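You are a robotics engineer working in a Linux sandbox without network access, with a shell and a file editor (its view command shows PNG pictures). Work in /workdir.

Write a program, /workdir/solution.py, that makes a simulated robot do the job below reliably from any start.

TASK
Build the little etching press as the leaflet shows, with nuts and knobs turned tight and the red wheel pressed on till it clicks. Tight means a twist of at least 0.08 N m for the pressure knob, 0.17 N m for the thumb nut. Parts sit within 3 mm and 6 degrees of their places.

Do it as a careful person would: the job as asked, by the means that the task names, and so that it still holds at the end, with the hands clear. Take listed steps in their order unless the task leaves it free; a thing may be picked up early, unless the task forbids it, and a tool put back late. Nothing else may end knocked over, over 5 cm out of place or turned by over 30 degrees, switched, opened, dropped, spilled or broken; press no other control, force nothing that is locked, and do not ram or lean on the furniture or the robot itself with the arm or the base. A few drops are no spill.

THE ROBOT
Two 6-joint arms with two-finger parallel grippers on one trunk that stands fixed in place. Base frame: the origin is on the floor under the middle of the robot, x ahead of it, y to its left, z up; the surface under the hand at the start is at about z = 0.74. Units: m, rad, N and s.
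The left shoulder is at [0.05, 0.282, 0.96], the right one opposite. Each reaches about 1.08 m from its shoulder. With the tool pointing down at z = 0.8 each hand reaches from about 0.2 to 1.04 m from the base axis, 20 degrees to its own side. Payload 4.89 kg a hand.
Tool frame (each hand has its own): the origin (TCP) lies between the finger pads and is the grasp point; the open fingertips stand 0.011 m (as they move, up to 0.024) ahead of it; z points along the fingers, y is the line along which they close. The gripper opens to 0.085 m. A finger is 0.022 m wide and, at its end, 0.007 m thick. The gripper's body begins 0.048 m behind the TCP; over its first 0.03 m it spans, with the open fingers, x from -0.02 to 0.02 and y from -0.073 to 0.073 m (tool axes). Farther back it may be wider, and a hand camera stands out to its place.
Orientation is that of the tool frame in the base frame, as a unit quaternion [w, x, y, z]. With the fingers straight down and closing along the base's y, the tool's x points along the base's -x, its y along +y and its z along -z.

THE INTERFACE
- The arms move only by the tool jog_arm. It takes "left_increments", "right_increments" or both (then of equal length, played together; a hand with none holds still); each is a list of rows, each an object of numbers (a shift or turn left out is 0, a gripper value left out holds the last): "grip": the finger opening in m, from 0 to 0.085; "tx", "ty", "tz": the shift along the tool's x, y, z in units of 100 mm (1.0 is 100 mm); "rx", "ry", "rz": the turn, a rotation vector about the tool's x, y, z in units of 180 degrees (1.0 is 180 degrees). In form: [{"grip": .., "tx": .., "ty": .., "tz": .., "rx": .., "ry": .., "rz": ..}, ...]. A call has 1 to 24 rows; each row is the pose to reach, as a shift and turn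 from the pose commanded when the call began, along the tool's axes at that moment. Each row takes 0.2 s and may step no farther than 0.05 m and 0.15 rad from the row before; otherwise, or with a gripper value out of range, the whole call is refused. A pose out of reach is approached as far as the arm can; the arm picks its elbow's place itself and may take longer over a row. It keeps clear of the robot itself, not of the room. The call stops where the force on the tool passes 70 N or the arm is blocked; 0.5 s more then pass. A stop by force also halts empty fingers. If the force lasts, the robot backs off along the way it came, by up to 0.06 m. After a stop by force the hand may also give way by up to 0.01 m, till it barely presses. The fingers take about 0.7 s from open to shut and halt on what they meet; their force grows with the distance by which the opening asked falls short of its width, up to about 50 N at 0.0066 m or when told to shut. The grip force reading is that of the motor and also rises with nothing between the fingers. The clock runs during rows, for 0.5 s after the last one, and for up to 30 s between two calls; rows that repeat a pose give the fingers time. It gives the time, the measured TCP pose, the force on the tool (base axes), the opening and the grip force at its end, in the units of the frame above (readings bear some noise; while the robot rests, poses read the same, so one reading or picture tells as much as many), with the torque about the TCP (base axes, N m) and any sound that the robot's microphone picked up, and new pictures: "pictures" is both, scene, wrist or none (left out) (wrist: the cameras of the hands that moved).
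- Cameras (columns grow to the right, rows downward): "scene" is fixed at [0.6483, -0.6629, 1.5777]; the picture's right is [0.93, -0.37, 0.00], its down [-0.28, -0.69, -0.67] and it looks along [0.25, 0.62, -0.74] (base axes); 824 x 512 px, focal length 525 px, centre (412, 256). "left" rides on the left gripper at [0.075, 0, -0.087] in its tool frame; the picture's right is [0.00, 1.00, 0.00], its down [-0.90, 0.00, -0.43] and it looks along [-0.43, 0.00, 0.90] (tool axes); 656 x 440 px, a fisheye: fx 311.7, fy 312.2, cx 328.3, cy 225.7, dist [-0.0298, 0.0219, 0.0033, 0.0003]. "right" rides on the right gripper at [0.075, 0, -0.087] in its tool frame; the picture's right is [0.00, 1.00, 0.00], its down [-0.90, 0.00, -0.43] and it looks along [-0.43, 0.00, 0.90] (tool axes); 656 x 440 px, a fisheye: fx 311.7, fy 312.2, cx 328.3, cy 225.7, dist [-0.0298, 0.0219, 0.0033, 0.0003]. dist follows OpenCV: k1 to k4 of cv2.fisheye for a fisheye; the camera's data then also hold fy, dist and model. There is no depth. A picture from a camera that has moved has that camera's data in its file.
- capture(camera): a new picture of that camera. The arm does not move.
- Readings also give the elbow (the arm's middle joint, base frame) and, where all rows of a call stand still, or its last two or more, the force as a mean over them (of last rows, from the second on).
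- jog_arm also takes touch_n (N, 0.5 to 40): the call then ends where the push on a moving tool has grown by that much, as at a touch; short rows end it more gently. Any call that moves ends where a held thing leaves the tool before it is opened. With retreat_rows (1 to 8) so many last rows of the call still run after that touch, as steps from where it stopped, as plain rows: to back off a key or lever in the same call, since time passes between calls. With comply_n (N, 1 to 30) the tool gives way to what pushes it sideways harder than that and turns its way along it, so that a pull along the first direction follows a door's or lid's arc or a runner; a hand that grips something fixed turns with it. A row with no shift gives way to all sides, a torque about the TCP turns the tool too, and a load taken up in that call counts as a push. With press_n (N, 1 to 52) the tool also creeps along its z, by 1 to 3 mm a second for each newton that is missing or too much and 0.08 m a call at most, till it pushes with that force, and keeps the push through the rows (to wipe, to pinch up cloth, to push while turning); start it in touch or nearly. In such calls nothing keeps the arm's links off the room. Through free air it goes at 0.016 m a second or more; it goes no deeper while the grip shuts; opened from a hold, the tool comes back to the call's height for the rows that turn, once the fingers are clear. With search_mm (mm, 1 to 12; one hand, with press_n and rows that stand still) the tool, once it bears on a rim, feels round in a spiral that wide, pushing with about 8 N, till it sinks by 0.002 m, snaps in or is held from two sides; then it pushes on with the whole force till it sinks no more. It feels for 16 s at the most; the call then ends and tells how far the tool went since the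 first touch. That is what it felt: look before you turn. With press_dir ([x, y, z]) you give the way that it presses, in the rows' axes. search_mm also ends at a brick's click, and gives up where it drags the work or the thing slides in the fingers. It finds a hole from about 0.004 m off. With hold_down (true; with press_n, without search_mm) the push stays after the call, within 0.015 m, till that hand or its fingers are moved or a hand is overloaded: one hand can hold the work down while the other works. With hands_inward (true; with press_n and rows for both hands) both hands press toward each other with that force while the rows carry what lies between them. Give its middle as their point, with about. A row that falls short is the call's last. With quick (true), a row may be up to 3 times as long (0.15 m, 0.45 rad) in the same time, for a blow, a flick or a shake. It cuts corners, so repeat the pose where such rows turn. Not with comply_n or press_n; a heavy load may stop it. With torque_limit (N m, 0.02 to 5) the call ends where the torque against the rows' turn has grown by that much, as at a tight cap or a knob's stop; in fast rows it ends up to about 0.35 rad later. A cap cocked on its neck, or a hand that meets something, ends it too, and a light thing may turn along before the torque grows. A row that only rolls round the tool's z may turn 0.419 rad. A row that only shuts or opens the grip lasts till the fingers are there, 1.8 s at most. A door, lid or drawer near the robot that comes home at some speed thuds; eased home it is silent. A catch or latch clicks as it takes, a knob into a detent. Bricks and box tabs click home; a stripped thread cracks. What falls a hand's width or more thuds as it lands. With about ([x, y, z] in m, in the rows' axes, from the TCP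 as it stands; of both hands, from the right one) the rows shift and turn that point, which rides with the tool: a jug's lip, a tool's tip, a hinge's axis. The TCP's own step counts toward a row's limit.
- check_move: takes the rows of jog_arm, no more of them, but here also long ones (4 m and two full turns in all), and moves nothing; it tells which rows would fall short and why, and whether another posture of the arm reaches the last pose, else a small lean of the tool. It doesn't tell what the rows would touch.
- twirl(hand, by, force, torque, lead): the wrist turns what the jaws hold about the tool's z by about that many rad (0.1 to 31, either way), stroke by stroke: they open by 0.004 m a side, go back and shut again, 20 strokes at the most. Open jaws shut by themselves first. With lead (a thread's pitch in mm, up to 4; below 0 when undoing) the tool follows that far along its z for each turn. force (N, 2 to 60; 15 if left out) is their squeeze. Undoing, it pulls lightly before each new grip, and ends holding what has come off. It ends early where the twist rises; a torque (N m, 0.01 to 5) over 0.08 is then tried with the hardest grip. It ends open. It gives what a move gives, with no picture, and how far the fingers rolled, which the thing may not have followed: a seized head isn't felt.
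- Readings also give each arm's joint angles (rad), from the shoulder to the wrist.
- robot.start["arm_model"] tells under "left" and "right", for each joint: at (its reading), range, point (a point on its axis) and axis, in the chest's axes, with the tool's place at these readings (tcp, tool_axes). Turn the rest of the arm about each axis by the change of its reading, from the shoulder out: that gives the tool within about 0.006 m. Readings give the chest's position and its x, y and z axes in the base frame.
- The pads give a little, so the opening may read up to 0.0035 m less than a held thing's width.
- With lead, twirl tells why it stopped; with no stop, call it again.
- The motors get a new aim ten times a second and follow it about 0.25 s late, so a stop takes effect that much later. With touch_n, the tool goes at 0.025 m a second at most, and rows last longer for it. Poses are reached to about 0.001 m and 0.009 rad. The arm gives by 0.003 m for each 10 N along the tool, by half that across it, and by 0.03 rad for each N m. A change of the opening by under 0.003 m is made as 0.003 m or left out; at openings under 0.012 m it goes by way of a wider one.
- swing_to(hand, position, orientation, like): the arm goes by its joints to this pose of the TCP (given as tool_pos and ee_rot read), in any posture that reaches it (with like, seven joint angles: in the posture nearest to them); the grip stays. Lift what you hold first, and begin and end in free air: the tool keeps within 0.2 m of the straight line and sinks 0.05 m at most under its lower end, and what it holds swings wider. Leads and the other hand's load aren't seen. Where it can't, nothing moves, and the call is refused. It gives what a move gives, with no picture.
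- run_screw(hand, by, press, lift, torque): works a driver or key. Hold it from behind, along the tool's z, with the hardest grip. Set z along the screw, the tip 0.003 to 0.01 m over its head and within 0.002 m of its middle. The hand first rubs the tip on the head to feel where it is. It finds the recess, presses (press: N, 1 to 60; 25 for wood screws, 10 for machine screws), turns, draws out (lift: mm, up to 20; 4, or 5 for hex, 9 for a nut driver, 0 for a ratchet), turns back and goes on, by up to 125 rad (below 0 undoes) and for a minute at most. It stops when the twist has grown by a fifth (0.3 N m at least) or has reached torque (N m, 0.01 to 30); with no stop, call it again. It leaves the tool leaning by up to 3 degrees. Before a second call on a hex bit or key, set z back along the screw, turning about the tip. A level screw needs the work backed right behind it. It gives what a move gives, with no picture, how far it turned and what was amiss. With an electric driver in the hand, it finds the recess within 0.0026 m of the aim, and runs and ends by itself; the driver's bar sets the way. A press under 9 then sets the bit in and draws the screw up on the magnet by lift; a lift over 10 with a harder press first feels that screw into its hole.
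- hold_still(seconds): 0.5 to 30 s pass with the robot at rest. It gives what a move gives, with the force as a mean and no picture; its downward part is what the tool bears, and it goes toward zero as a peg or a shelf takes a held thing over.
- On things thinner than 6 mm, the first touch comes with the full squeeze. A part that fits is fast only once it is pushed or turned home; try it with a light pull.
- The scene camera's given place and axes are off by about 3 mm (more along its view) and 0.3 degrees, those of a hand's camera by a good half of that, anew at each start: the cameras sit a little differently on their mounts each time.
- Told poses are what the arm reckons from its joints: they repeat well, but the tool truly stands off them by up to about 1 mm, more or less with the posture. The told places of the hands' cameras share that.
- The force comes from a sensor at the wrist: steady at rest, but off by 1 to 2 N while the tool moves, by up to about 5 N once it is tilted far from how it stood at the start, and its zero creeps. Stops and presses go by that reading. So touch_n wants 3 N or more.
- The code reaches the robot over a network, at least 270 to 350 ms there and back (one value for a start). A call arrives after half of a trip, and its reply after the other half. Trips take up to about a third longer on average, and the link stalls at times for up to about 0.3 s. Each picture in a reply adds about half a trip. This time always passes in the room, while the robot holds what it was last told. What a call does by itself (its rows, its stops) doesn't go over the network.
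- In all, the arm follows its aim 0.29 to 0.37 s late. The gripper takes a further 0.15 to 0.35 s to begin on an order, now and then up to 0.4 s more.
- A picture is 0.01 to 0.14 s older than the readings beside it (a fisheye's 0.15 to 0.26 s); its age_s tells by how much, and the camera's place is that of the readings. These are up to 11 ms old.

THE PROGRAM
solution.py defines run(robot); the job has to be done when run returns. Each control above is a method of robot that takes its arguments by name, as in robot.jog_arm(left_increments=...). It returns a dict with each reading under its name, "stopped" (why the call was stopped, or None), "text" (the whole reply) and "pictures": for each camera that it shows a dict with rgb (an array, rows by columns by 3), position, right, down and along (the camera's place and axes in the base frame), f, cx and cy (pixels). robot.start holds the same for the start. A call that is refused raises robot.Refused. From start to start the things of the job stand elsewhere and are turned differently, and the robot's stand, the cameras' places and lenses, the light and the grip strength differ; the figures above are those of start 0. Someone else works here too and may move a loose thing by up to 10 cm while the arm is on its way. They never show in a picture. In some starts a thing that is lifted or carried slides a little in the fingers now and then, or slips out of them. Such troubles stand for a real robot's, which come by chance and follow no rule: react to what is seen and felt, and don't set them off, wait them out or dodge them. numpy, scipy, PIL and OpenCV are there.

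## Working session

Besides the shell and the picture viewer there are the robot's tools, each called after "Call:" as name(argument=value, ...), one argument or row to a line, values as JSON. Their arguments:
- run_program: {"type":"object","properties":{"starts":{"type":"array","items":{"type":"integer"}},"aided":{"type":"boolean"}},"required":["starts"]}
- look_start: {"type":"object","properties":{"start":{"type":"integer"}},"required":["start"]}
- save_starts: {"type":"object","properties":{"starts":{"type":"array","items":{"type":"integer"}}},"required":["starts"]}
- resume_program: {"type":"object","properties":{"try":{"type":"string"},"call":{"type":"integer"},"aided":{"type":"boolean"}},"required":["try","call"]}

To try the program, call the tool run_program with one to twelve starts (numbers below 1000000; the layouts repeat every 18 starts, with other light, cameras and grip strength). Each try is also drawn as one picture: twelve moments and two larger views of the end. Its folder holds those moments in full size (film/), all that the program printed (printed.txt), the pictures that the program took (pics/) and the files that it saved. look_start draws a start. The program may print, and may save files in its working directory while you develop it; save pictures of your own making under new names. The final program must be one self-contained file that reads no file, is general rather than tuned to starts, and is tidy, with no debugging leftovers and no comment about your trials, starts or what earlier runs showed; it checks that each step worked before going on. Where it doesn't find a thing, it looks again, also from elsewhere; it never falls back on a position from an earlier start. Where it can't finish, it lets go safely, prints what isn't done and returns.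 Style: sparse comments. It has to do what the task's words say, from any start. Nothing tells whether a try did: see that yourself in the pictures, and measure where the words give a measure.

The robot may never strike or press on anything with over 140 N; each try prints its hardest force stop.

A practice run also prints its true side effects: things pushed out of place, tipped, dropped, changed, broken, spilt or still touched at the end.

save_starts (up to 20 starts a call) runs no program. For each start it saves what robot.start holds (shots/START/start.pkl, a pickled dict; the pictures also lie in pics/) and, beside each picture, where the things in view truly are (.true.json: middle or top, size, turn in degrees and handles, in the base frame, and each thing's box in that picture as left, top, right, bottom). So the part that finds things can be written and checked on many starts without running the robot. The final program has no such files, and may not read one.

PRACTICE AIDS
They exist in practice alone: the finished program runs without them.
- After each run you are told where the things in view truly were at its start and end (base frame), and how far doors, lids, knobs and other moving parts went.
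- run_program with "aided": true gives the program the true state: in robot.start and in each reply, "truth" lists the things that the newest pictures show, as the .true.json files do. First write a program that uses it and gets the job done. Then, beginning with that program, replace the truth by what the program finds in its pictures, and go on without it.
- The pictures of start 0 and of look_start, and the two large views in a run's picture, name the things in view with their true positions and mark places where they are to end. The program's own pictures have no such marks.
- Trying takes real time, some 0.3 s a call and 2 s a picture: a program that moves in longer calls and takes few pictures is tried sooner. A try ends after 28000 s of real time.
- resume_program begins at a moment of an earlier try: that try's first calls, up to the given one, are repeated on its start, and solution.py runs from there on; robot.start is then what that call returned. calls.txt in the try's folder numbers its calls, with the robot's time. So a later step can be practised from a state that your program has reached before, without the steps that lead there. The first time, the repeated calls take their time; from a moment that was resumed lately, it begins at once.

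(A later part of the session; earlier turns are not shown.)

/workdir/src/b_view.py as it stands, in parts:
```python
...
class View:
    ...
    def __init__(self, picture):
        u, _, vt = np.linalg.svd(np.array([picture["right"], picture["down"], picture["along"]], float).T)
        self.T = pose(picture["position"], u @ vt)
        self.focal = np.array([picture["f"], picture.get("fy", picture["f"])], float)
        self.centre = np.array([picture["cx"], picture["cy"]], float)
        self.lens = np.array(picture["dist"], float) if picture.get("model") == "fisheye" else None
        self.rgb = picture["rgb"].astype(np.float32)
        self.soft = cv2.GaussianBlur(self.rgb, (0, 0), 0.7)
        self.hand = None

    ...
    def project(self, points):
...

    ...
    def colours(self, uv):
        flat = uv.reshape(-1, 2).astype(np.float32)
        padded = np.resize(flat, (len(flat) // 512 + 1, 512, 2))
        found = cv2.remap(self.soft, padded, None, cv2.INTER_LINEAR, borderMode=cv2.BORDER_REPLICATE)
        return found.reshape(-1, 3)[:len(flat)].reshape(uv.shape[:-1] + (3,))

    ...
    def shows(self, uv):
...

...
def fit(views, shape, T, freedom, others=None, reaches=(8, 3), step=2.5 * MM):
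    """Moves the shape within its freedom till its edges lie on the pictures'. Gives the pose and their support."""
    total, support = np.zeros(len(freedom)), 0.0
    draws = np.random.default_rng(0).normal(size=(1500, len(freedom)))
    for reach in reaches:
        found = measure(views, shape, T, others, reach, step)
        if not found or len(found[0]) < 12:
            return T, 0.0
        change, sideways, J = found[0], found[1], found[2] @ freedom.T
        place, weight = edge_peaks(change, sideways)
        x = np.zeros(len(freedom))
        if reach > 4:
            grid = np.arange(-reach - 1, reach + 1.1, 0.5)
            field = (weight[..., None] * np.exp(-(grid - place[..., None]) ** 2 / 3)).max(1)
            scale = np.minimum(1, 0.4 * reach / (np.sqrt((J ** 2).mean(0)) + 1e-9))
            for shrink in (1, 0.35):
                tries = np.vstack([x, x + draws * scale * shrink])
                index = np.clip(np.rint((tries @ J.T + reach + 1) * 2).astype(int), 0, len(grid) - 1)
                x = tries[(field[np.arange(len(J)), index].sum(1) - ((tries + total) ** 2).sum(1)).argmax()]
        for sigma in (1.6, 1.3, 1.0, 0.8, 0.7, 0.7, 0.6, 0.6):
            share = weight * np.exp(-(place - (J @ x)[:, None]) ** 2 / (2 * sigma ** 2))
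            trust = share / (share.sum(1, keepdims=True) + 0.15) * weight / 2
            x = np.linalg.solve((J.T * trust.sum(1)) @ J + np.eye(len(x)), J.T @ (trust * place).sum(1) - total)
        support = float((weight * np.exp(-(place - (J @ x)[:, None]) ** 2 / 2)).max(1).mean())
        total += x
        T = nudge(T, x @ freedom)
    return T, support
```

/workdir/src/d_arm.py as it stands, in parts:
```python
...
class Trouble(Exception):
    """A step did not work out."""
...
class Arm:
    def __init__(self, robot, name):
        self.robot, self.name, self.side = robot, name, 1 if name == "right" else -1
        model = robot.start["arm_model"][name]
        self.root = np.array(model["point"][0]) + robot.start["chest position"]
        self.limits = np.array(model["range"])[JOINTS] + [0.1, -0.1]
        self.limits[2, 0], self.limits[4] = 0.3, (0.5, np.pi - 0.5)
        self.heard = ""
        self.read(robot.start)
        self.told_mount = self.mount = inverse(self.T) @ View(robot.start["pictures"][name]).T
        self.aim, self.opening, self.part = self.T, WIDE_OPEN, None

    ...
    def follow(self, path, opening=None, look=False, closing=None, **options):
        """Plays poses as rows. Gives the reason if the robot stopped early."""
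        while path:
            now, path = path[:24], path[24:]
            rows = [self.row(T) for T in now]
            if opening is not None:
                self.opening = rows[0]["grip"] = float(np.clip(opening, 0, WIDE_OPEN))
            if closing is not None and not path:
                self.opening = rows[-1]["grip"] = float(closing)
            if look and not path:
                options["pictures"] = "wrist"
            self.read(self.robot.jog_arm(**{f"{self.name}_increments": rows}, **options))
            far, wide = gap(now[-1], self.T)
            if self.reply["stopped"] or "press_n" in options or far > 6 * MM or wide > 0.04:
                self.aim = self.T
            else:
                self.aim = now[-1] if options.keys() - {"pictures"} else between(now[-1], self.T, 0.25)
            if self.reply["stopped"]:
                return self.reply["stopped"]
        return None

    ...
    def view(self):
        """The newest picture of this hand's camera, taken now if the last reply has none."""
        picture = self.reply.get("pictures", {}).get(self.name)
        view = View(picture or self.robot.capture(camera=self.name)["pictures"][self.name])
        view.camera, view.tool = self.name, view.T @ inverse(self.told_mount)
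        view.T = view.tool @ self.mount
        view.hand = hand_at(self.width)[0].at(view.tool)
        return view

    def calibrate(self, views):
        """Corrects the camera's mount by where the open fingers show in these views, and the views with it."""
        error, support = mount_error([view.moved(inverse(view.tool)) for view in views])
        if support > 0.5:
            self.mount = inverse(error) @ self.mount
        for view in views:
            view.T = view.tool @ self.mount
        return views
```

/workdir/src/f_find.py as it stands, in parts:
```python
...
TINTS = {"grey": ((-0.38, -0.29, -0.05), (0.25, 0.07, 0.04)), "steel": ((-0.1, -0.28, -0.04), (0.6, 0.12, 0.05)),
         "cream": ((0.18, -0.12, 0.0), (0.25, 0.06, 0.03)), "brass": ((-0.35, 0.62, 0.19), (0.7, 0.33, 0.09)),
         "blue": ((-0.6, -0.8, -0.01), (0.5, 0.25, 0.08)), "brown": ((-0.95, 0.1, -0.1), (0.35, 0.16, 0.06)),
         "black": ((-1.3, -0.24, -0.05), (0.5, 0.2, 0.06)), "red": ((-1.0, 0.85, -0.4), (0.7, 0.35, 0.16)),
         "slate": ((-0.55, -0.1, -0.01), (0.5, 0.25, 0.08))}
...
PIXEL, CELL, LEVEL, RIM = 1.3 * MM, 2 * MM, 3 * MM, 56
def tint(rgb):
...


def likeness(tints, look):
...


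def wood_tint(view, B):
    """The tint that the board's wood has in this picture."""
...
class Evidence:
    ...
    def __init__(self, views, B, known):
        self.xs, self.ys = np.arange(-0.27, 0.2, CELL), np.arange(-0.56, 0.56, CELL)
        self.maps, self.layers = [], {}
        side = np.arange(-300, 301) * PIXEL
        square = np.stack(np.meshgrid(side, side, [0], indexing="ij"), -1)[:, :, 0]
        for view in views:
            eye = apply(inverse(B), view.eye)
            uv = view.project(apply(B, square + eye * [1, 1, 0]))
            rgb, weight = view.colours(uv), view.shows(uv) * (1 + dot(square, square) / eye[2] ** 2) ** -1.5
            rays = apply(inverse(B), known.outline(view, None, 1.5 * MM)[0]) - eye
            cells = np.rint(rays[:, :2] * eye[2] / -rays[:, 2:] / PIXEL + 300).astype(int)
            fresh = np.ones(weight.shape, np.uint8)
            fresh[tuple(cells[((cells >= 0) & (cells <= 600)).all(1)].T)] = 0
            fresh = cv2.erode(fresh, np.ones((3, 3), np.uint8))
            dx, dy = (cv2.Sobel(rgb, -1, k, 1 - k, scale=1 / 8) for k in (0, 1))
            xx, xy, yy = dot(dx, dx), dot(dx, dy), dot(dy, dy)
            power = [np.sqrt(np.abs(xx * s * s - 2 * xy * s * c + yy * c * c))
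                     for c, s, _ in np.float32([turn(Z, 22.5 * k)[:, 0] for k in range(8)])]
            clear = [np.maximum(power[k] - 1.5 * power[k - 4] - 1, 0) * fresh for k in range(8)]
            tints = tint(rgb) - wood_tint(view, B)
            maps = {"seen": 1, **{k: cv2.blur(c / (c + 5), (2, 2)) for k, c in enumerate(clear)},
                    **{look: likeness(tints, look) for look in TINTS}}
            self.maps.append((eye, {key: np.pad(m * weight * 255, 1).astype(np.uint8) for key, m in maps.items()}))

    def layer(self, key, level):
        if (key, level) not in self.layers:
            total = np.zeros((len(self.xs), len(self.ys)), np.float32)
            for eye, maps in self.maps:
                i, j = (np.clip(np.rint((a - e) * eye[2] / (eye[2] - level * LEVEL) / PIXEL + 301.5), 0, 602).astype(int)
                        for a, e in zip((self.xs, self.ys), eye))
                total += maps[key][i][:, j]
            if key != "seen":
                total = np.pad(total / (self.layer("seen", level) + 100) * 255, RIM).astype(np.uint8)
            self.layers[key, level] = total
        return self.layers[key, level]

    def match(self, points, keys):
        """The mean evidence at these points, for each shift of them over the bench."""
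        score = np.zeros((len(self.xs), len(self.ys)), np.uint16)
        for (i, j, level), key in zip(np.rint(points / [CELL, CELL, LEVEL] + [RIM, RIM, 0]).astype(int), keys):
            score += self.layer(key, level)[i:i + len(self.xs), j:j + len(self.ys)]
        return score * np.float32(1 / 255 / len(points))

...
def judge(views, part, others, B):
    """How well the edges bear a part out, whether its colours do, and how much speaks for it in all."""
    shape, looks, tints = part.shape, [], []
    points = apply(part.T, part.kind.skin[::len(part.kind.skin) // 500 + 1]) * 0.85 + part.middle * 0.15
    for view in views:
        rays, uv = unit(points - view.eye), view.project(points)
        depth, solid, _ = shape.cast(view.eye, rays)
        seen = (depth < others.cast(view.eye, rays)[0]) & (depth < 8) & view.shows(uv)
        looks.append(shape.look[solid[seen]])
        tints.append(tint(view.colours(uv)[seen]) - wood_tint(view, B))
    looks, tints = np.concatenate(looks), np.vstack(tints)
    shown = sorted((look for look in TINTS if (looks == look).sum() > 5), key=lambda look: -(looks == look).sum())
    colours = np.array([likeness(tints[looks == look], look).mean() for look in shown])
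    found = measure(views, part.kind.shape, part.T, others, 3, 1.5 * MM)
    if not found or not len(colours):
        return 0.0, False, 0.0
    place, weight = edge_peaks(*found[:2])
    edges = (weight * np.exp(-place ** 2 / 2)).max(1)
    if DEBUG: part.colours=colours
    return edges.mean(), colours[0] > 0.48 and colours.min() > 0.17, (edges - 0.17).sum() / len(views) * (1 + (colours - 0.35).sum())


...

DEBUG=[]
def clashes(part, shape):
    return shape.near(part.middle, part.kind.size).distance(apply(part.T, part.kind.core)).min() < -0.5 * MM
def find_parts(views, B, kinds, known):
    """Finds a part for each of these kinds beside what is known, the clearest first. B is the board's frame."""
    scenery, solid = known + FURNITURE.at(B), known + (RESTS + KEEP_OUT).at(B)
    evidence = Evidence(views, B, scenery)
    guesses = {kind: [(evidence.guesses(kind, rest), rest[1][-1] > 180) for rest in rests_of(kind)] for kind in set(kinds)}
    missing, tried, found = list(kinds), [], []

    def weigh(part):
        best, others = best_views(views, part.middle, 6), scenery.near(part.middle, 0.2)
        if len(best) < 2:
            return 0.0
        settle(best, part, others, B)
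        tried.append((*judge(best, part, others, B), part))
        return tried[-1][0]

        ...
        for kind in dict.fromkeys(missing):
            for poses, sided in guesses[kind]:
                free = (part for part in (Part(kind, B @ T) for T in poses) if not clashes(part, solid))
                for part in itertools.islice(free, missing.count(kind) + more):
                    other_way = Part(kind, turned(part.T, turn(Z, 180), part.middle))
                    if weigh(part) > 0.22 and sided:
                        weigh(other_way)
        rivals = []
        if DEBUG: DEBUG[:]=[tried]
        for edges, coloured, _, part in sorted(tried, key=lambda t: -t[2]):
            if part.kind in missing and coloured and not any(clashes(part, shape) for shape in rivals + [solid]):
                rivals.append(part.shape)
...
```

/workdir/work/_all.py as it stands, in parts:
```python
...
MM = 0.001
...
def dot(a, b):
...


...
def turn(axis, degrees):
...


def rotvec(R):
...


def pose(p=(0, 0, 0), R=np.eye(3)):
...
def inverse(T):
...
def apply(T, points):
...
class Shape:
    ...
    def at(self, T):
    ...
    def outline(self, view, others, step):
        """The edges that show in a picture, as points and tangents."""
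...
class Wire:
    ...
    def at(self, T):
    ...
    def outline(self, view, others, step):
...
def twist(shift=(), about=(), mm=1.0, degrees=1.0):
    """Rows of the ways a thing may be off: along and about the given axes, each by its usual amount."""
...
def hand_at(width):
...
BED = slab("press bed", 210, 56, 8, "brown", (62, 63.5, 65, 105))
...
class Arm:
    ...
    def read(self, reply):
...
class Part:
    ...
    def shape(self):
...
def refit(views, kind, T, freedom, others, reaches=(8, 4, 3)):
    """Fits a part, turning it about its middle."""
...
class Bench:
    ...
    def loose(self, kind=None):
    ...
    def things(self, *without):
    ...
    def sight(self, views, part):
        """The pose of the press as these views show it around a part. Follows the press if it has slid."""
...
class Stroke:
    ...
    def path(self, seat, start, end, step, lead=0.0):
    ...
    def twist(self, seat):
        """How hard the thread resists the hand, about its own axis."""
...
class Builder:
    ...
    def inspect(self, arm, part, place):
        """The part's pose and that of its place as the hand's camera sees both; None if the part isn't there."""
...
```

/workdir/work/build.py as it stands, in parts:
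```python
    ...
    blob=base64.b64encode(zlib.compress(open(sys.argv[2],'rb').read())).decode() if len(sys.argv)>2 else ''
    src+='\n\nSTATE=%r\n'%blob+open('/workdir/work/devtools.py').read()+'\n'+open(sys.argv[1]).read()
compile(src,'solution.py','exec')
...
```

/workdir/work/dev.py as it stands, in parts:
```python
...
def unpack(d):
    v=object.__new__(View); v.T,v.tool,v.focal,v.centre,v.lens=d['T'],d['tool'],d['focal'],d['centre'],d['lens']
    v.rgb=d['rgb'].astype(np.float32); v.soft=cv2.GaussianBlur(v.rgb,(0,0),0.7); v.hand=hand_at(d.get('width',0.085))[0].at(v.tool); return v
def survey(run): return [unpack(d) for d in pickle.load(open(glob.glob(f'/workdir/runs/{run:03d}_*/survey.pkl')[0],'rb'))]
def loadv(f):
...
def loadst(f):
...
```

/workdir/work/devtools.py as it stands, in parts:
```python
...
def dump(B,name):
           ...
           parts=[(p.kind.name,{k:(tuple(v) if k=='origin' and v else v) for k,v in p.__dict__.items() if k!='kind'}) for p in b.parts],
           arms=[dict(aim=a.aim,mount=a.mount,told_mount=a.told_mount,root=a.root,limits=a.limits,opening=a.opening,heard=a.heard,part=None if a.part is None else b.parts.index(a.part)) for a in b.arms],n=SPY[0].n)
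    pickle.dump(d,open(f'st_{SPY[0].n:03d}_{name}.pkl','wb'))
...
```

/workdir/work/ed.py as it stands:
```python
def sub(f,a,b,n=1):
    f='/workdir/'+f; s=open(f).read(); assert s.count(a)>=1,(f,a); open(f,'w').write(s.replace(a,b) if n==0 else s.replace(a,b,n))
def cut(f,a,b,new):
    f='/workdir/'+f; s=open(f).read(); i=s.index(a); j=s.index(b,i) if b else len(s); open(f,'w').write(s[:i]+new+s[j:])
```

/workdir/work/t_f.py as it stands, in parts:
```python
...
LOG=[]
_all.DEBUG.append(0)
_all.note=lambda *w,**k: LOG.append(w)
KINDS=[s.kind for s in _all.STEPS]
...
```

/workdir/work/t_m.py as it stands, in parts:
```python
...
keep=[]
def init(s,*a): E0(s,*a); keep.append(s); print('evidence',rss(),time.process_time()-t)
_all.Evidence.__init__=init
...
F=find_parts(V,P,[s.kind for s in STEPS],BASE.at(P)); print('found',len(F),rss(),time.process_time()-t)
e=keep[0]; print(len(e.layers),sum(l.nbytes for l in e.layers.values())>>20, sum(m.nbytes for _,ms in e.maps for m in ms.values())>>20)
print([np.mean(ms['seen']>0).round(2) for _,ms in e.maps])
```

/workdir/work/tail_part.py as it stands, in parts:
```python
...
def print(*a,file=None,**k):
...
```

```bash
cd /workdir/work; export OMP_NUM_THREADS=1 OPENBLAS_NUM_THREADS=1; cat > t_s.py <<'E'
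from dev import *
import _all
_all.note=lambda *a,**k:0
for run in ['021_start%d'%s for s in (7,9,4,5,30,11,1,10)]+['020_start0','020_start21']:
  lo=int(os.path.basename(glob.glob(f'../runs/{run}/st_*step_3.pkl')[0])[3:6]); hi=int(os.path.basename(sorted(glob.glob(f'../runs/{run}/st_*step_4.pkl'))[0])[3:6])
  for f in sorted(glob.glob(f'../runs/{run}/v_*inspect.pkl')):
    n=int(os.path.basename(f)[2:5])
    if not lo<n<=hi: continue
    b=loadst(f'../runs/{run}/st_*step_3.pkl'); v=loadv(f); part=b.loose(BED)[0]; home=pose((0,0,0.05))
    part.T=b.P@home; seat=b.sight([v],part)@home; others=b.things(part)
    free=np.vstack([twist((X,Y),(Z,),2,1.5),twist((Z,),(X,),1,1)])
    T,sup=refit([v],BED,seat,free,others,(6,4,3))
    E=inverse(seat)@T
    hyp=[refit([v],BED,seat@pose((0,0,0.00275*abs(k)),turn(X,1.85*k)),twist((X,Y),(Z,),2,1.5),others,(6,4,3))[1] for k in (0,1,-1)]
    print(run,n,f'{sup:.2f}',E[:3,3]*1e3,np.degrees(rotvec(E[:3,:3])),'lug ends',(apply(E,[[0,-.085,0],[0,.085,0]])[:,::2]*1e3).ravel(),np.array(hyp))
E
python3 t_s.py
```

```text
021_start7 76 0.63 [ 0.22 -2.06 -1.67] [ 0.36 -0.   -0.16] lug ends [-0.02 -2.2   0.46 -1.14] [0.57 0.35 0.52]
021_start7 86 0.65 [ 0.22  0.44 -1.17] [ 0.39 -0.    0.38] lug ends [ 0.78 -1.75 -0.34 -0.59] [0.6  0.49 0.5 ]
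021_start9 87 0.69 [ 2.05  0.61 -1.39] [ 0.5  -0.   -0.45] lug ends [ 1.38 -2.13  2.71 -0.64] [0.63 0.48 0.51]
021_start9 96 0.68 [ 1.19  0.05 -1.4 ] [ 0.48  0.   -0.41] lug ends [ 0.59 -2.11  1.8  -0.68] [0.61 0.48 0.52]
021_start4 79 0.69 [ 0.93 -1.78 -1.69] [0.17 0.   0.07] lug ends [ 1.03 -1.94  0.82 -1.44] [0.63 0.42 0.54]
021_start4 91 0.66 [ 0.03  0.94 -1.62] [ 0.37  0.   -0.56] lug ends [-0.8  -2.16  0.87 -1.07] [0.58 0.52 0.52]
021_start5 77 0.60 [-0.42  0.63 -2.18] [ 0.27 -0.    0.27] lug ends [-0.02 -2.57 -0.83 -1.78] [0.47 0.41 0.39]
021_start5 89 0.55 [-0.17 -2.45 -2.04] [ 0.43 -0.   -0.15] lug ends [-0.39 -2.68  0.06 -1.4 ] [0.47 0.45 0.42]
021_start5 99 0.57 [-1.1  -0.67 -1.68] [ 0.55 -0.    0.06] lug ends [-1.02 -2.49 -1.19 -0.86] [0.47 0.44 0.38]
021_start30 76 0.60 [-1.13  0.82 -0.65] [ 0.18 -0.   -0.01] lug ends [-1.15 -0.91 -1.1  -0.39] [0.58 0.45 0.43]
021_start30 88 0.59 [-0.09 -1.22 -1.06] [ 0.02 -0.   -0.02] lug ends [-0.11 -1.08 -0.06 -1.04] [0.54 0.49 0.42]
021_start11 105 0.55 [ 0.11  0.41 -1.31] [ 0.29 -0.   -0.03] lug ends [ 0.06 -1.74  0.17 -0.89] [0.46 0.36 0.35]
021_start1 77 0.56 [-0.06  0.87 -1.52] [-0.03 -0.    0.05] lug ends [ 0.01 -1.47 -0.14 -1.57] [0.5  0.41 0.36]
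021_start1 86 0.58 [-0.6  -0.22 -1.31] [ 0.18 -0.    0.24] lug ends [-0.24 -1.57 -0.95 -1.05] [0.5  0.49 0.39]
021_start10 73 0.53 [-0.51 -0.86 -1.  ] [ 0.36 -0.    0.07] lug ends [-0.4  -1.53 -0.62 -0.46] [0.46 0.43 0.36]
020_start0 73 0.64 [ 0.32 -0.23 -1.66] [ 0.23 -0.   -0.05] lug ends [ 0.24 -2.01  0.39 -1.32] [0.58 0.5  0.52]
020_start21 88 0.66 [ 0.87  0.51 -1.04] [ 0.55  0.   -0.18] lug ends [ 0.6  -1.85  1.15 -0.22] [0.63 0.5  0.54]
```

```bash
cd /workdir/work; export OMP_NUM_THREADS=1 OPENBLAS_NUM_THREADS=1; ls ../runs/021_start7/film ../runs/021_start7/v_*; cat > t_s.py <<'E'
from dev import *
ims=[]
for run,n in (('021_start7','086'),('021_start7','098'),('021_start7','123'),('021_start9','096'),('021_start9','116'),('021_start9','149')):
    v=loadv(f'../runs/{run}/v_{n}_*.pkl')
    im=(255*(v.rgb/255)**0.7).astype(np.uint8)[0:330,170:490]
    ims.append(cv2.resize(im,None,fx=1.6,fy=1.6,interpolation=cv2.INTER_CUBIC))
cv2.imwrite('/tmp/m.png',np.vstack([np.hstack(ims[:3]),np.hstack(ims[3:])])[...,::-1])
E
python3 t_s.py
```

```text
../runs/021_start7/v_022_001_hover.pkl
../runs/021_start7/v_027_002_held.pkl
../runs/021_start7/v_032_003_inspect.pkl
../runs/021_start7/v_033_004_hover.pkl
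../runs/021_start7/v_039_005_held.pkl
../runs/021_start7/v_047_006_inspect.pkl
../runs/021_start7/v_050_007_hover.pkl
../runs/021_start7/v_055_008_held.pkl
../runs/021_start7/v_060_009_inspect.pkl
../runs/021_start7/v_063_010_hover.pkl
../runs/021_start7/v_068_011_held.pkl
../runs/021_start7/v_076_012_inspect.pkl
../runs/021_start7/v_086_013_inspect.pkl
../runs/021_start7/v_087_014_hover.pkl
../runs/021_start7/v_093_015_held.pkl
../runs/021_start7/v_098_016_inspect.pkl
../runs/021_start7/v_100_017_hover.pkl
../runs/021_start7/v_105_018_held.pkl
../runs/021_start7/v_110_019_inspect.pkl
../runs/021_start7/v_113_020_hover.pkl
../runs/021_start7/v_118_021_held.pkl
../runs/021_start7/v_123_022_inspect.pkl
../runs/021_start7/v_127_023_hover.pkl
../runs/021_start7/v_132_024_held.pkl
../runs/021_start7/v_138_025_inspect.pkl
../runs/021_start7/v_139_026_hover.pkl
../runs/021_start7/v_144_027_held.pkl
../runs/021_start7/v_149_028_inspect.pkl
../runs/021_start7/v_151_029_hover.pkl
../runs/021_start7/v_157_030_held.pkl
../runs/021_start7/v_168_031_inspect.pkl
../runs/021_start7/v_170_032_hover.pkl
../runs/021_start7/v_176_033_held.pkl
../runs/021_start7/v_181_034_inspect.pkl

../runs/021_start7/film:
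00_0s.png
01_25s.png
02_52s.png
03_78s.png
04_105s.png
05_143s.png
06_184s.png
07_235s.png
08_296s.png
09_371s.png
10_463s.png
11_562s.png
```

View /tmp/m.png

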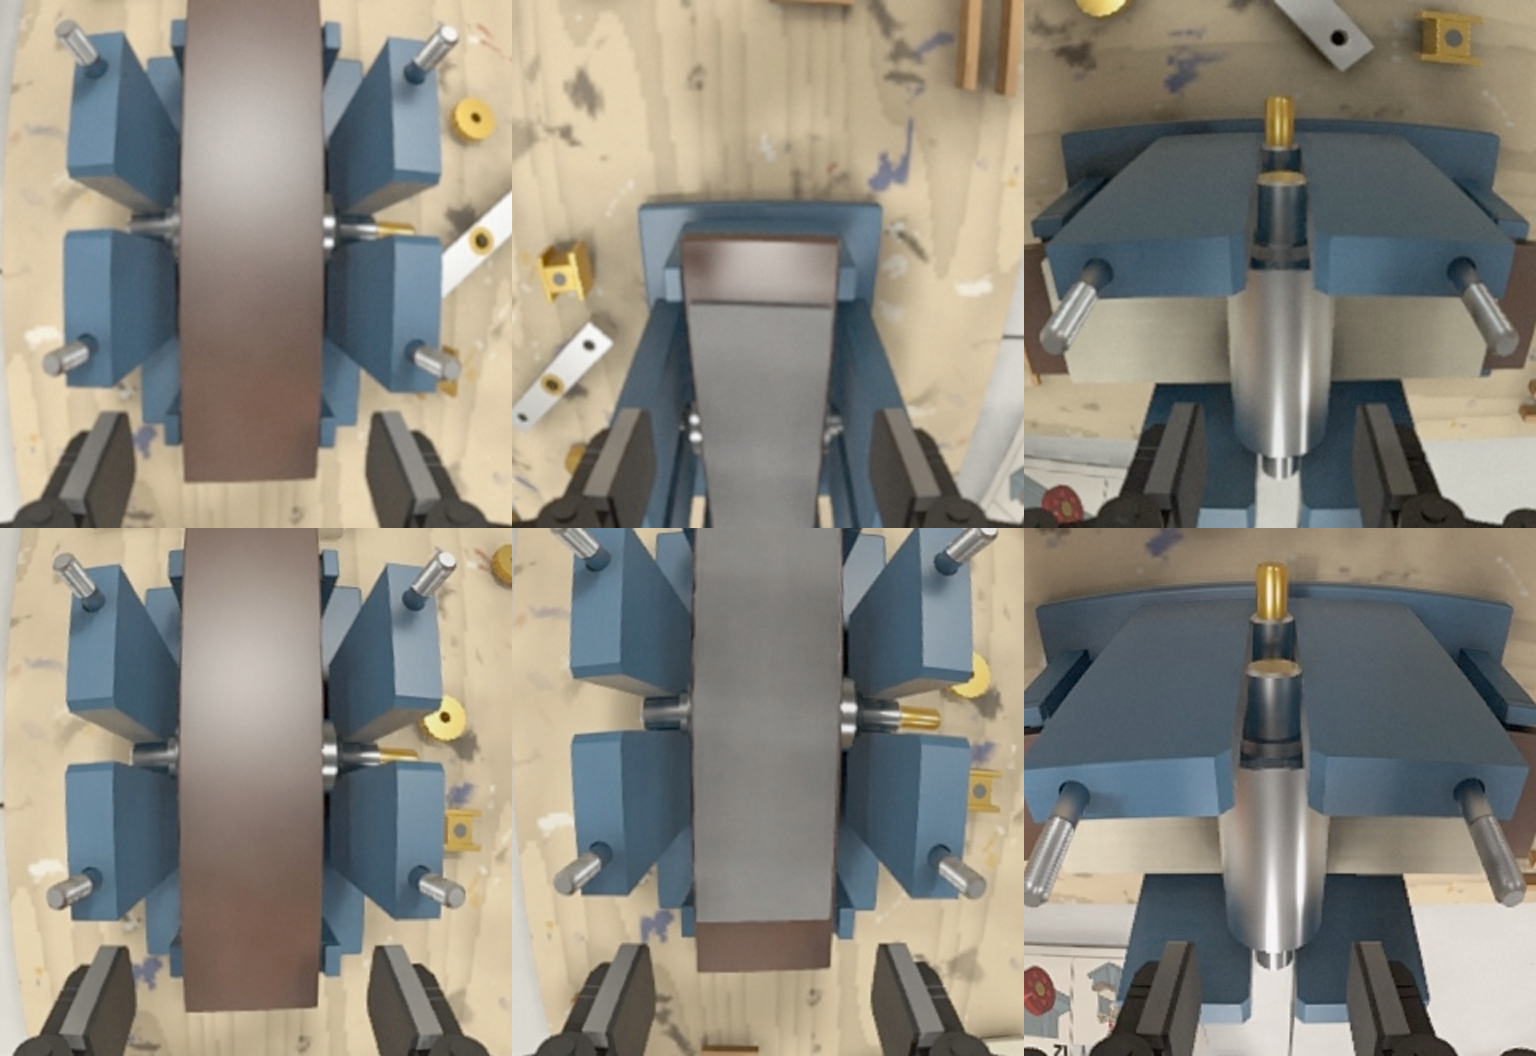

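```bash
cd /workdir/work; export OMP_NUM_THREADS=1 OPENBLAS_NUM_THREADS=1; python3 - <<'E'
s=open('t_s.py').read()
E
cat > t_s.py <<'E'
from dev import *
import _all
_all.note=lambda *a,**k:0
for run in ['021_start%d'%s for s in (7,9,4,5,30,11,1,10)]+['020_start0','020_start21']:
  lo=int(os.path.basename(glob.glob(f'../runs/{run}/st_*step_3.pkl')[0])[3:6]); hi=int(os.path.basename(sorted(glob.glob(f'../runs/{run}/st_*step_4.pkl'))[0])[3:6])
  for f in sorted(glob.glob(f'../runs/{run}/v_*inspect.pkl')):
    n=int(os.path.basename(f)[2:5])
    if not lo<n<=hi: continue
    b=loadst(f'../runs/{run}/st_*step_3.pkl'); v=loadv(f); part=b.loose(BED)[0]; home=pose((0,0,0.05))
    part.T=b.P@home; seat=b.sight([v],part)@home; others=b.things(part)
    free=np.vstack([twist((X,Y),(Z,),2,1.5),twist((Z,),(Y,),1,4)])
    T,sup=refit([v],BED,seat,free,others,(6,4,3))
    E=inverse(seat)@T
    T2,sup2=refit([v],BED,seat,np.vstack([twist((X,Y),(Z,),2,1.5),twist((),(Y,),1,4)]),others,(6,4,3))
    E2=inverse(seat)@T2
    print(run,n,f'{sup:.2f}',E[:3,3]*1e3,np.degrees(rotvec(E[:3,:3])),f'{sup2:.2f}',E2[:3,3]*1e3,np.degrees(rotvec(E2[:3,:3])))
E
python3 t_s.py
```

```text
021_start7 76 0.62 [ 0.21 -1.84 -1.65] [ 0.   -0.1  -0.16] 0.58 [ 0.25 -2.53 -0.  ] [ 0.   -0.56 -0.21]
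021_start7 86 0.69 [ 0.59  0.45 -0.74] [-0.02 -4.93  0.37] 0.66 [0.65 0.14 0.02] [-0.03 -5.92  0.35]
021_start9 87 0.72 [ 2.41  0.59 -0.9 ] [ 0.01 -5.22 -0.45] 0.70 [2.47 0.21 0.02] [ 0.01 -6.45 -0.49]
021_start9 96 0.73 [ 1.58  0.11 -0.88] [ 0.01 -5.48 -0.41] 0.70 [ 1.64 -0.31  0.03] [ 0.01 -6.68 -0.43]
021_start4 79 0.69 [ 0.84 -1.66 -1.67] [-0.    1.21  0.08] 0.64 [ 0.82 -2.37  0.01] [-0.    1.43  0.05]
021_start4 91 0.66 [-0.06  1.14 -1.44] [-0.    0.97 -0.59] 0.58 [-0.09  0.51 -0.  ] [-0.    0.93 -0.66]
021_start5 77 0.60 [-0.43  0.33 -2.45] [-0.    0.33  0.25] 0.47 [-0.67  1.2   0.  ] [-0.    0.37  0.4 ]
021_start5 89 0.56 [-0.25 -2.93 -2.48] [ 0.    0.47 -0.1 ] 0.47 [ 0.1  -2.05 -0.  ] [ 0.    1.32 -0.34]
021_start5 99 0.57 [-1.13 -1.31 -2.3 ] [0.   0.55 0.05] 0.47 [-1.14 -0.54 -0.  ] [0.   0.6  0.09]
021_start30 76 0.60 [-1.12  0.64 -0.82] [ 0.    0.07 -0.02] 0.58 [-1.12  0.99 -0.  ] [-0.   -0.14 -0.01]
021_start30 88 0.60 [-0.13 -1.22 -1.08] [ 0.    0.74 -0.03] 0.54 [-0.08 -0.76  0.  ] [ 0.    0.39 -0.11]
021_start11 105 0.54 [ 0.12  0.07 -1.7 ] [-0.   -0.27 -0.02] 0.46 [ 0.13  0.71 -0.  ] [-0.   -0.22 -0.07]
021_start1 77 0.56 [-0.09  0.91 -1.43] [0.   0.3  0.04] 0.50 [0.01 1.51 0.  ] [ 0.   -0.08 -0.08]
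021_start1 86 0.58 [-0.62 -0.43 -1.61] [-0.    0.35  0.2 ] 0.50 [-0.66  0.13 -0.  ] [-0.   -0.23  0.31]
021_start10 73 0.53 [-0.48 -1.3  -1.52] [ 0.    0.34 -0.02] 0.46 [-0.5 -0.7 -0. ] [-0.   -0.81  0.11]
020_start0 73 0.64 [ 0.33 -0.11 -1.62] [ 0.   -0.26 -0.05] 0.58 [ 0.31 -0.78  0.  ] [ 0.   -0.62 -0.15]
020_start21 88 0.67 [ 0.89  0.78 -0.9 ] [ 0.   -0.19 -0.18] 0.63 [0.9 0.4 0. ] [ 0.   -0.25 -0.18]
```

```bash
cd /workdir/work; cp -r ../src /workdir/work/src_ctx3; python3 - <<'E'
from ed import *
# memory
sub('src/b_view.py','''        self.rgb = picture["rgb"].astype(np.float32)
        self.soft = cv2.GaussianBlur(self.rgb, (0, 0), 0.7)
''','''        self.rgb = picture["rgb"]
        self.soft = cv2.GaussianBlur(self.rgb.astype(np.uint16) * 256, (0, 0), 0.7)
''')
sub('src/b_view.py','return found.reshape(-1, 3)[:len(flat)].reshape(uv.shape[:-1] + (3,))','return found.reshape(-1, 3)[:len(flat)].reshape(uv.shape[:-1] + (3,)) / np.float32(256)')
sub('work/dev.py',"v.rgb=d['rgb'].astype(np.float32); v.soft=cv2.GaussianBlur(v.rgb,(0,0),0.7)","v.rgb=d['rgb']; v.soft=cv2.GaussianBlur(v.rgb.astype(np.uint16)*256,(0,0),0.7)")
cut('src/f_find.py','        side = np.arange(-300, 301) * PIXEL','    def layer(self','''        for view in views:
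            eye = apply(inverse(B), view.eye)
            axes = [np.arange(max(-0.39, 1.2 * (a[0] - e) - 0.02), min(0.39, 1.5 * (a[-1] - e) + 0.02), PIXEL, np.float32)
                    for a, e in zip((self.xs, self.ys), eye)]
            square = np.stack(np.meshgrid(*axes, np.float32([0]), indexing="ij"), -1)[:, :, 0]
            uv = np.vstack([view.project(apply(B, strip + eye * [1, 1, 0])) for strip in np.array_split(square, 8)])
            rgb, weight = view.colours(uv), view.shows(uv) * (1 + dot(square, square) / float(eye[2]) ** 2) ** -1.5
            rays = apply(inverse(B), known.outline(view, None, 1.5 * MM)[0]) - eye
            cells = np.rint((rays[:, :2] * eye[2] / -rays[:, 2:] - square[0, 0, :2]) / PIXEL).astype(int)
            fresh = np.ones(weight.shape, np.uint8)
            fresh[tuple(cells[((cells >= 0) & (cells < fresh.shape)).all(1)].T)] = 0
            fresh = cv2.erode(fresh, np.ones((3, 3), np.uint8))
            dx, dy = (cv2.Sobel(rgb, -1, k, 1 - k, scale=1 / 8) for k in (0, 1))
            xx, xy, yy = dot(dx, dx), dot(dx, dy), dot(dy, dy)
            power = [np.sqrt(np.abs(xx * s * s - 2 * xy * s * c + yy * c * c))
                     for c, s, _ in np.float32([turn(Z, 22.5 * k)[:, 0] for k in range(8)])]
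            clear = (np.maximum(power[k] - 1.5 * power[k - 4] - 1, 0) * fresh for k in range(8))
            tints = tint(rgb) - wood_tint(view, B)
            maps = {"seen": 1, **{k: cv2.blur(c / (c + 5), (2, 2)) for k, c in enumerate(clear)},
                    **{look: likeness(tints, look) for look in TINTS}}
            self.maps.append((eye, square[0, 0, :2].copy(),
                              {key: np.pad((m * weight * 255).astype(np.uint8), 1) for key, m in maps.items()}))

''')
sub('src/f_find.py','''            for eye, maps in self.maps:
                i, j = (np.clip(np.rint((a - e) * eye[2] / (eye[2] - level * LEVEL) / PIXEL + 301.5), 0, 602).astype(int)
                        for a, e in zip((self.xs, self.ys), eye))
                total += maps[key][i][:, j]
''','''            for eye, corner, maps in self.maps:
                i, j = (np.rint(((a - e) * eye[2] / (eye[2] - level * LEVEL) - c) / PIXEL + 1.5).astype(int)
                        for a, e, c in zip((self.xs, self.ys), eye, corner))
                total += maps[key].take(i, 0, mode="clip").take(j, 1, mode="clip")
''')
sub('src/f_find.py','    if DEBUG: part.colours=colours\n','')
sub('src/f_find.py','DEBUG=[]\n','')
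sub('src/f_find.py','        if DEBUG: DEBUG[:]=[tried]\n','')
sub('work/t_f.py','_all.DEBUG.append(0)\n','')
# hand-eye
sub('src/d_arm.py','self.told_mount = self.mount = inverse','self.mount = inverse')
sub('src/d_arm.py','''        view.camera, view.tool = self.name, view.T @ inverse(self.told_mount)
        view.T = view.tool @ self.mount
        view.hand = hand_at(self.width)[0].at(view.tool)
''','''        view.camera, view.tool, view.T = self.name, self.T, self.T @ self.mount
        view.hand = hand_at(self.width)[0].at(self.T)
''')
sub('work/devtools.py','told_mount=a.told_mount,','')
sub('src/d_arm.py','''            self.read(self.robot.jog_arm(**{f"{self.name}_increments": rows}, **options))
''','''            try:
                self.read(self.robot.jog_arm(**{f"{self.name}_increments": rows}, **options))
            except self.robot.Refused as refusal:
                raise Trouble(f"a move was refused: {refusal}") from refusal
''')
E
export OMP_NUM_THREADS=1 OPENBLAS_NUM_THREADS=1; sed -i 's/for _,ms in e.maps/for _,_,ms in e.maps/g' t_m.py; python3 t_m.py; cat t_g.py | head -30
```

```text
import (83, 83)
views (135, 134)
press (142, 211) 3.3659603130000004
evidence (242, 301) 8.180671924999999
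found 18 (345, 394) 34.471825019
343 85 67
[np.float64(0.78), np.float64(0.78), np.float64(0.78), np.float64(0.76), np.float64(0.76), np.float64(0.77), np.float64(0.63), np.float64(0.63), np.float64(0.62), np.float64(0.82), np.float64(0.78), np.float64(0.78), np.float64(0.75), np.float64(0.75), np.float64(0.78), np.float64(0.65), np.float64(0.63), np.float64(0.62)]
from t_col import *
ALL=[FRAME,DRIVE_ROLLER,TOP_ROLLER,BED,GREY_FELT,CREAM_FELT,BLOCK,BAR,NUT,KNOB,WHEEL]
mid=lambda k:(k.skin.min(0)+k.skin.max(0))/2
if __name__=='__main__':
  for i in map(int,sys.argv[1:]):
    V=sv(i); P=cachedP(i); P0,parts=parts_of(i); t=time.time()
    E=Evidence(V,P,(BOARD+HOLDER+BASE).at(P)); print('start',i,round(time.time()-t,1))
    for k in ALL:
        t=time.time(); g=E.guesses(k,8); out=[]
        for s,T in g[:9]:
            m=apply(P@T,mid(k)); d=[np.linalg.norm(m-apply(p.T,mid(k))) for p in parts if p.kind is k]
            out.append(f'{s:.2f}'+(f'*{np.argmin(d)}({min(d)*1e3:.0f},u{angle(T[:3,2],Z):.0f})' if min(d)<0.012 else f'({T[0,3]*1e3:.0f},{T[1,3]*1e3:.0f},u{angle(T[:3,2],Z):.0f})' if k in (FRAME,DRIVE_ROLLER) else ''))
        print(f'  {k.name:14s}{time.time()-t:4.1f}s',*out)
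```

```bash
cd /workdir/work; python3 - <<'E'
from ed import *
sub('src/f_find.py','self.maps, self.layers = [], {}','self.maps, self.layer = [], functools.lru_cache(100)(self.sum_up)')
cut('src/f_find.py','    def layer(self','    def match(self','''    def sum_up(self, key, level):
        total = np.zeros((len(self.xs), len(self.ys)), np.float32)
        for eye, corner, maps in self.maps:
            i, j = (np.rint(((a - e) * eye[2] / (eye[2] - level * LEVEL) - c) / PIXEL + 1.5).astype(int)
                    for a, e, c in zip((self.xs, self.ys), eye, corner))
            total += maps[key].take(i, 0, mode="clip").take(j, 1, mode="clip")
        return total if key == "seen" else np.pad(total / (self.layer("seen", level) + 100) * 255, RIM).astype(np.uint8)

''')
sub('src/f_find.py','''    missing, tried, found = list(kinds), [], []
''','''    del evidence.layer, evidence
    missing, tried, found = list(kinds), [], []
''')
sub('src/b_view.py','''                index = np.clip(np.rint((tries @ J.T + reach + 1) * 2).astype(int), 0, len(grid) - 1)
                x = tries[(field[np.arange(len(J)), index].sum(1) - ((tries + total) ** 2).sum(1)).argmax()]
''','''                cells = (np.rint((some @ J.T + reach + 1) * 2).astype(int) for some in np.array_split(tries, 10))
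                score = np.hstack([field[np.arange(len(J)), np.clip(c, 0, len(grid) - 1)].sum(1) for c in cells])
                x = tries[(score - ((tries + total) ** 2).sum(1)).argmax()]
''')
E
export OMP_NUM_THREADS=1 OPENBLAS_NUM_THREADS=1; sed -i 's/keep.append(s); //; /^e=keep/d; /^print(\[np.mean/d' t_m.py; python3 t_m.py; cp cache/* /tmp/; (python3 t_f.py 21 22 23 25 26 27 > /tmp/a.txt 2>&1 &  python3 t_f.py 28 30 31 32 34 35 > /tmp/b.txt 2>&1; wait); sleep 20; cat /tmp/a.txt /tmp/b.txt
```

```text
import (83, 83)
views (135, 135)
press (145, 174) 3.057656405
evidence (239, 305) 7.810116076
found 18 (250, 337) 35.043223872
21 [-0.25 -0.24  0.1 ] 18 31s 
22 [-0.95  0.53 -0.95] 18 51s top roller r0.27 e0.30 d[-0.9 -0.  -0.8] u0/0
23 [-2.2   0.02 -0.18] 18 44s bridge bar r0.45 e0.54 d[-1.7  0.3  0.1] u18/11; pressure knob r0.3 e0.35 d[-3.1 -0.7 -0.2] u74/74
25 [-0.45  0.07 -0.56] 18 34s pressure knob r0.35 e0.35 d? u74/74
26 [-0.11 -0.37 -0.02] 18 32s 
27 [-1.03 -0.23 -0.85] 18 47s 
28 [-0.05  0.16 -0.42] 18 38s 
30 [-0.53  0.46 -0.62] 18 43s 
31 [ 0.11 -0.47  0.12] 18 45s 
32 [-0.01  0.21 -0.42] 18 37s 
34 [ 0.14 -0.5  -0.76] 18 30s 
35 [-0.19  0.28 -0.1 ] 18 51s pressure knob r0.35 e0.35 d? u95/74; top roller r0.27 e0.28 d[-1.  -0.4 -0.1] u0/0
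```

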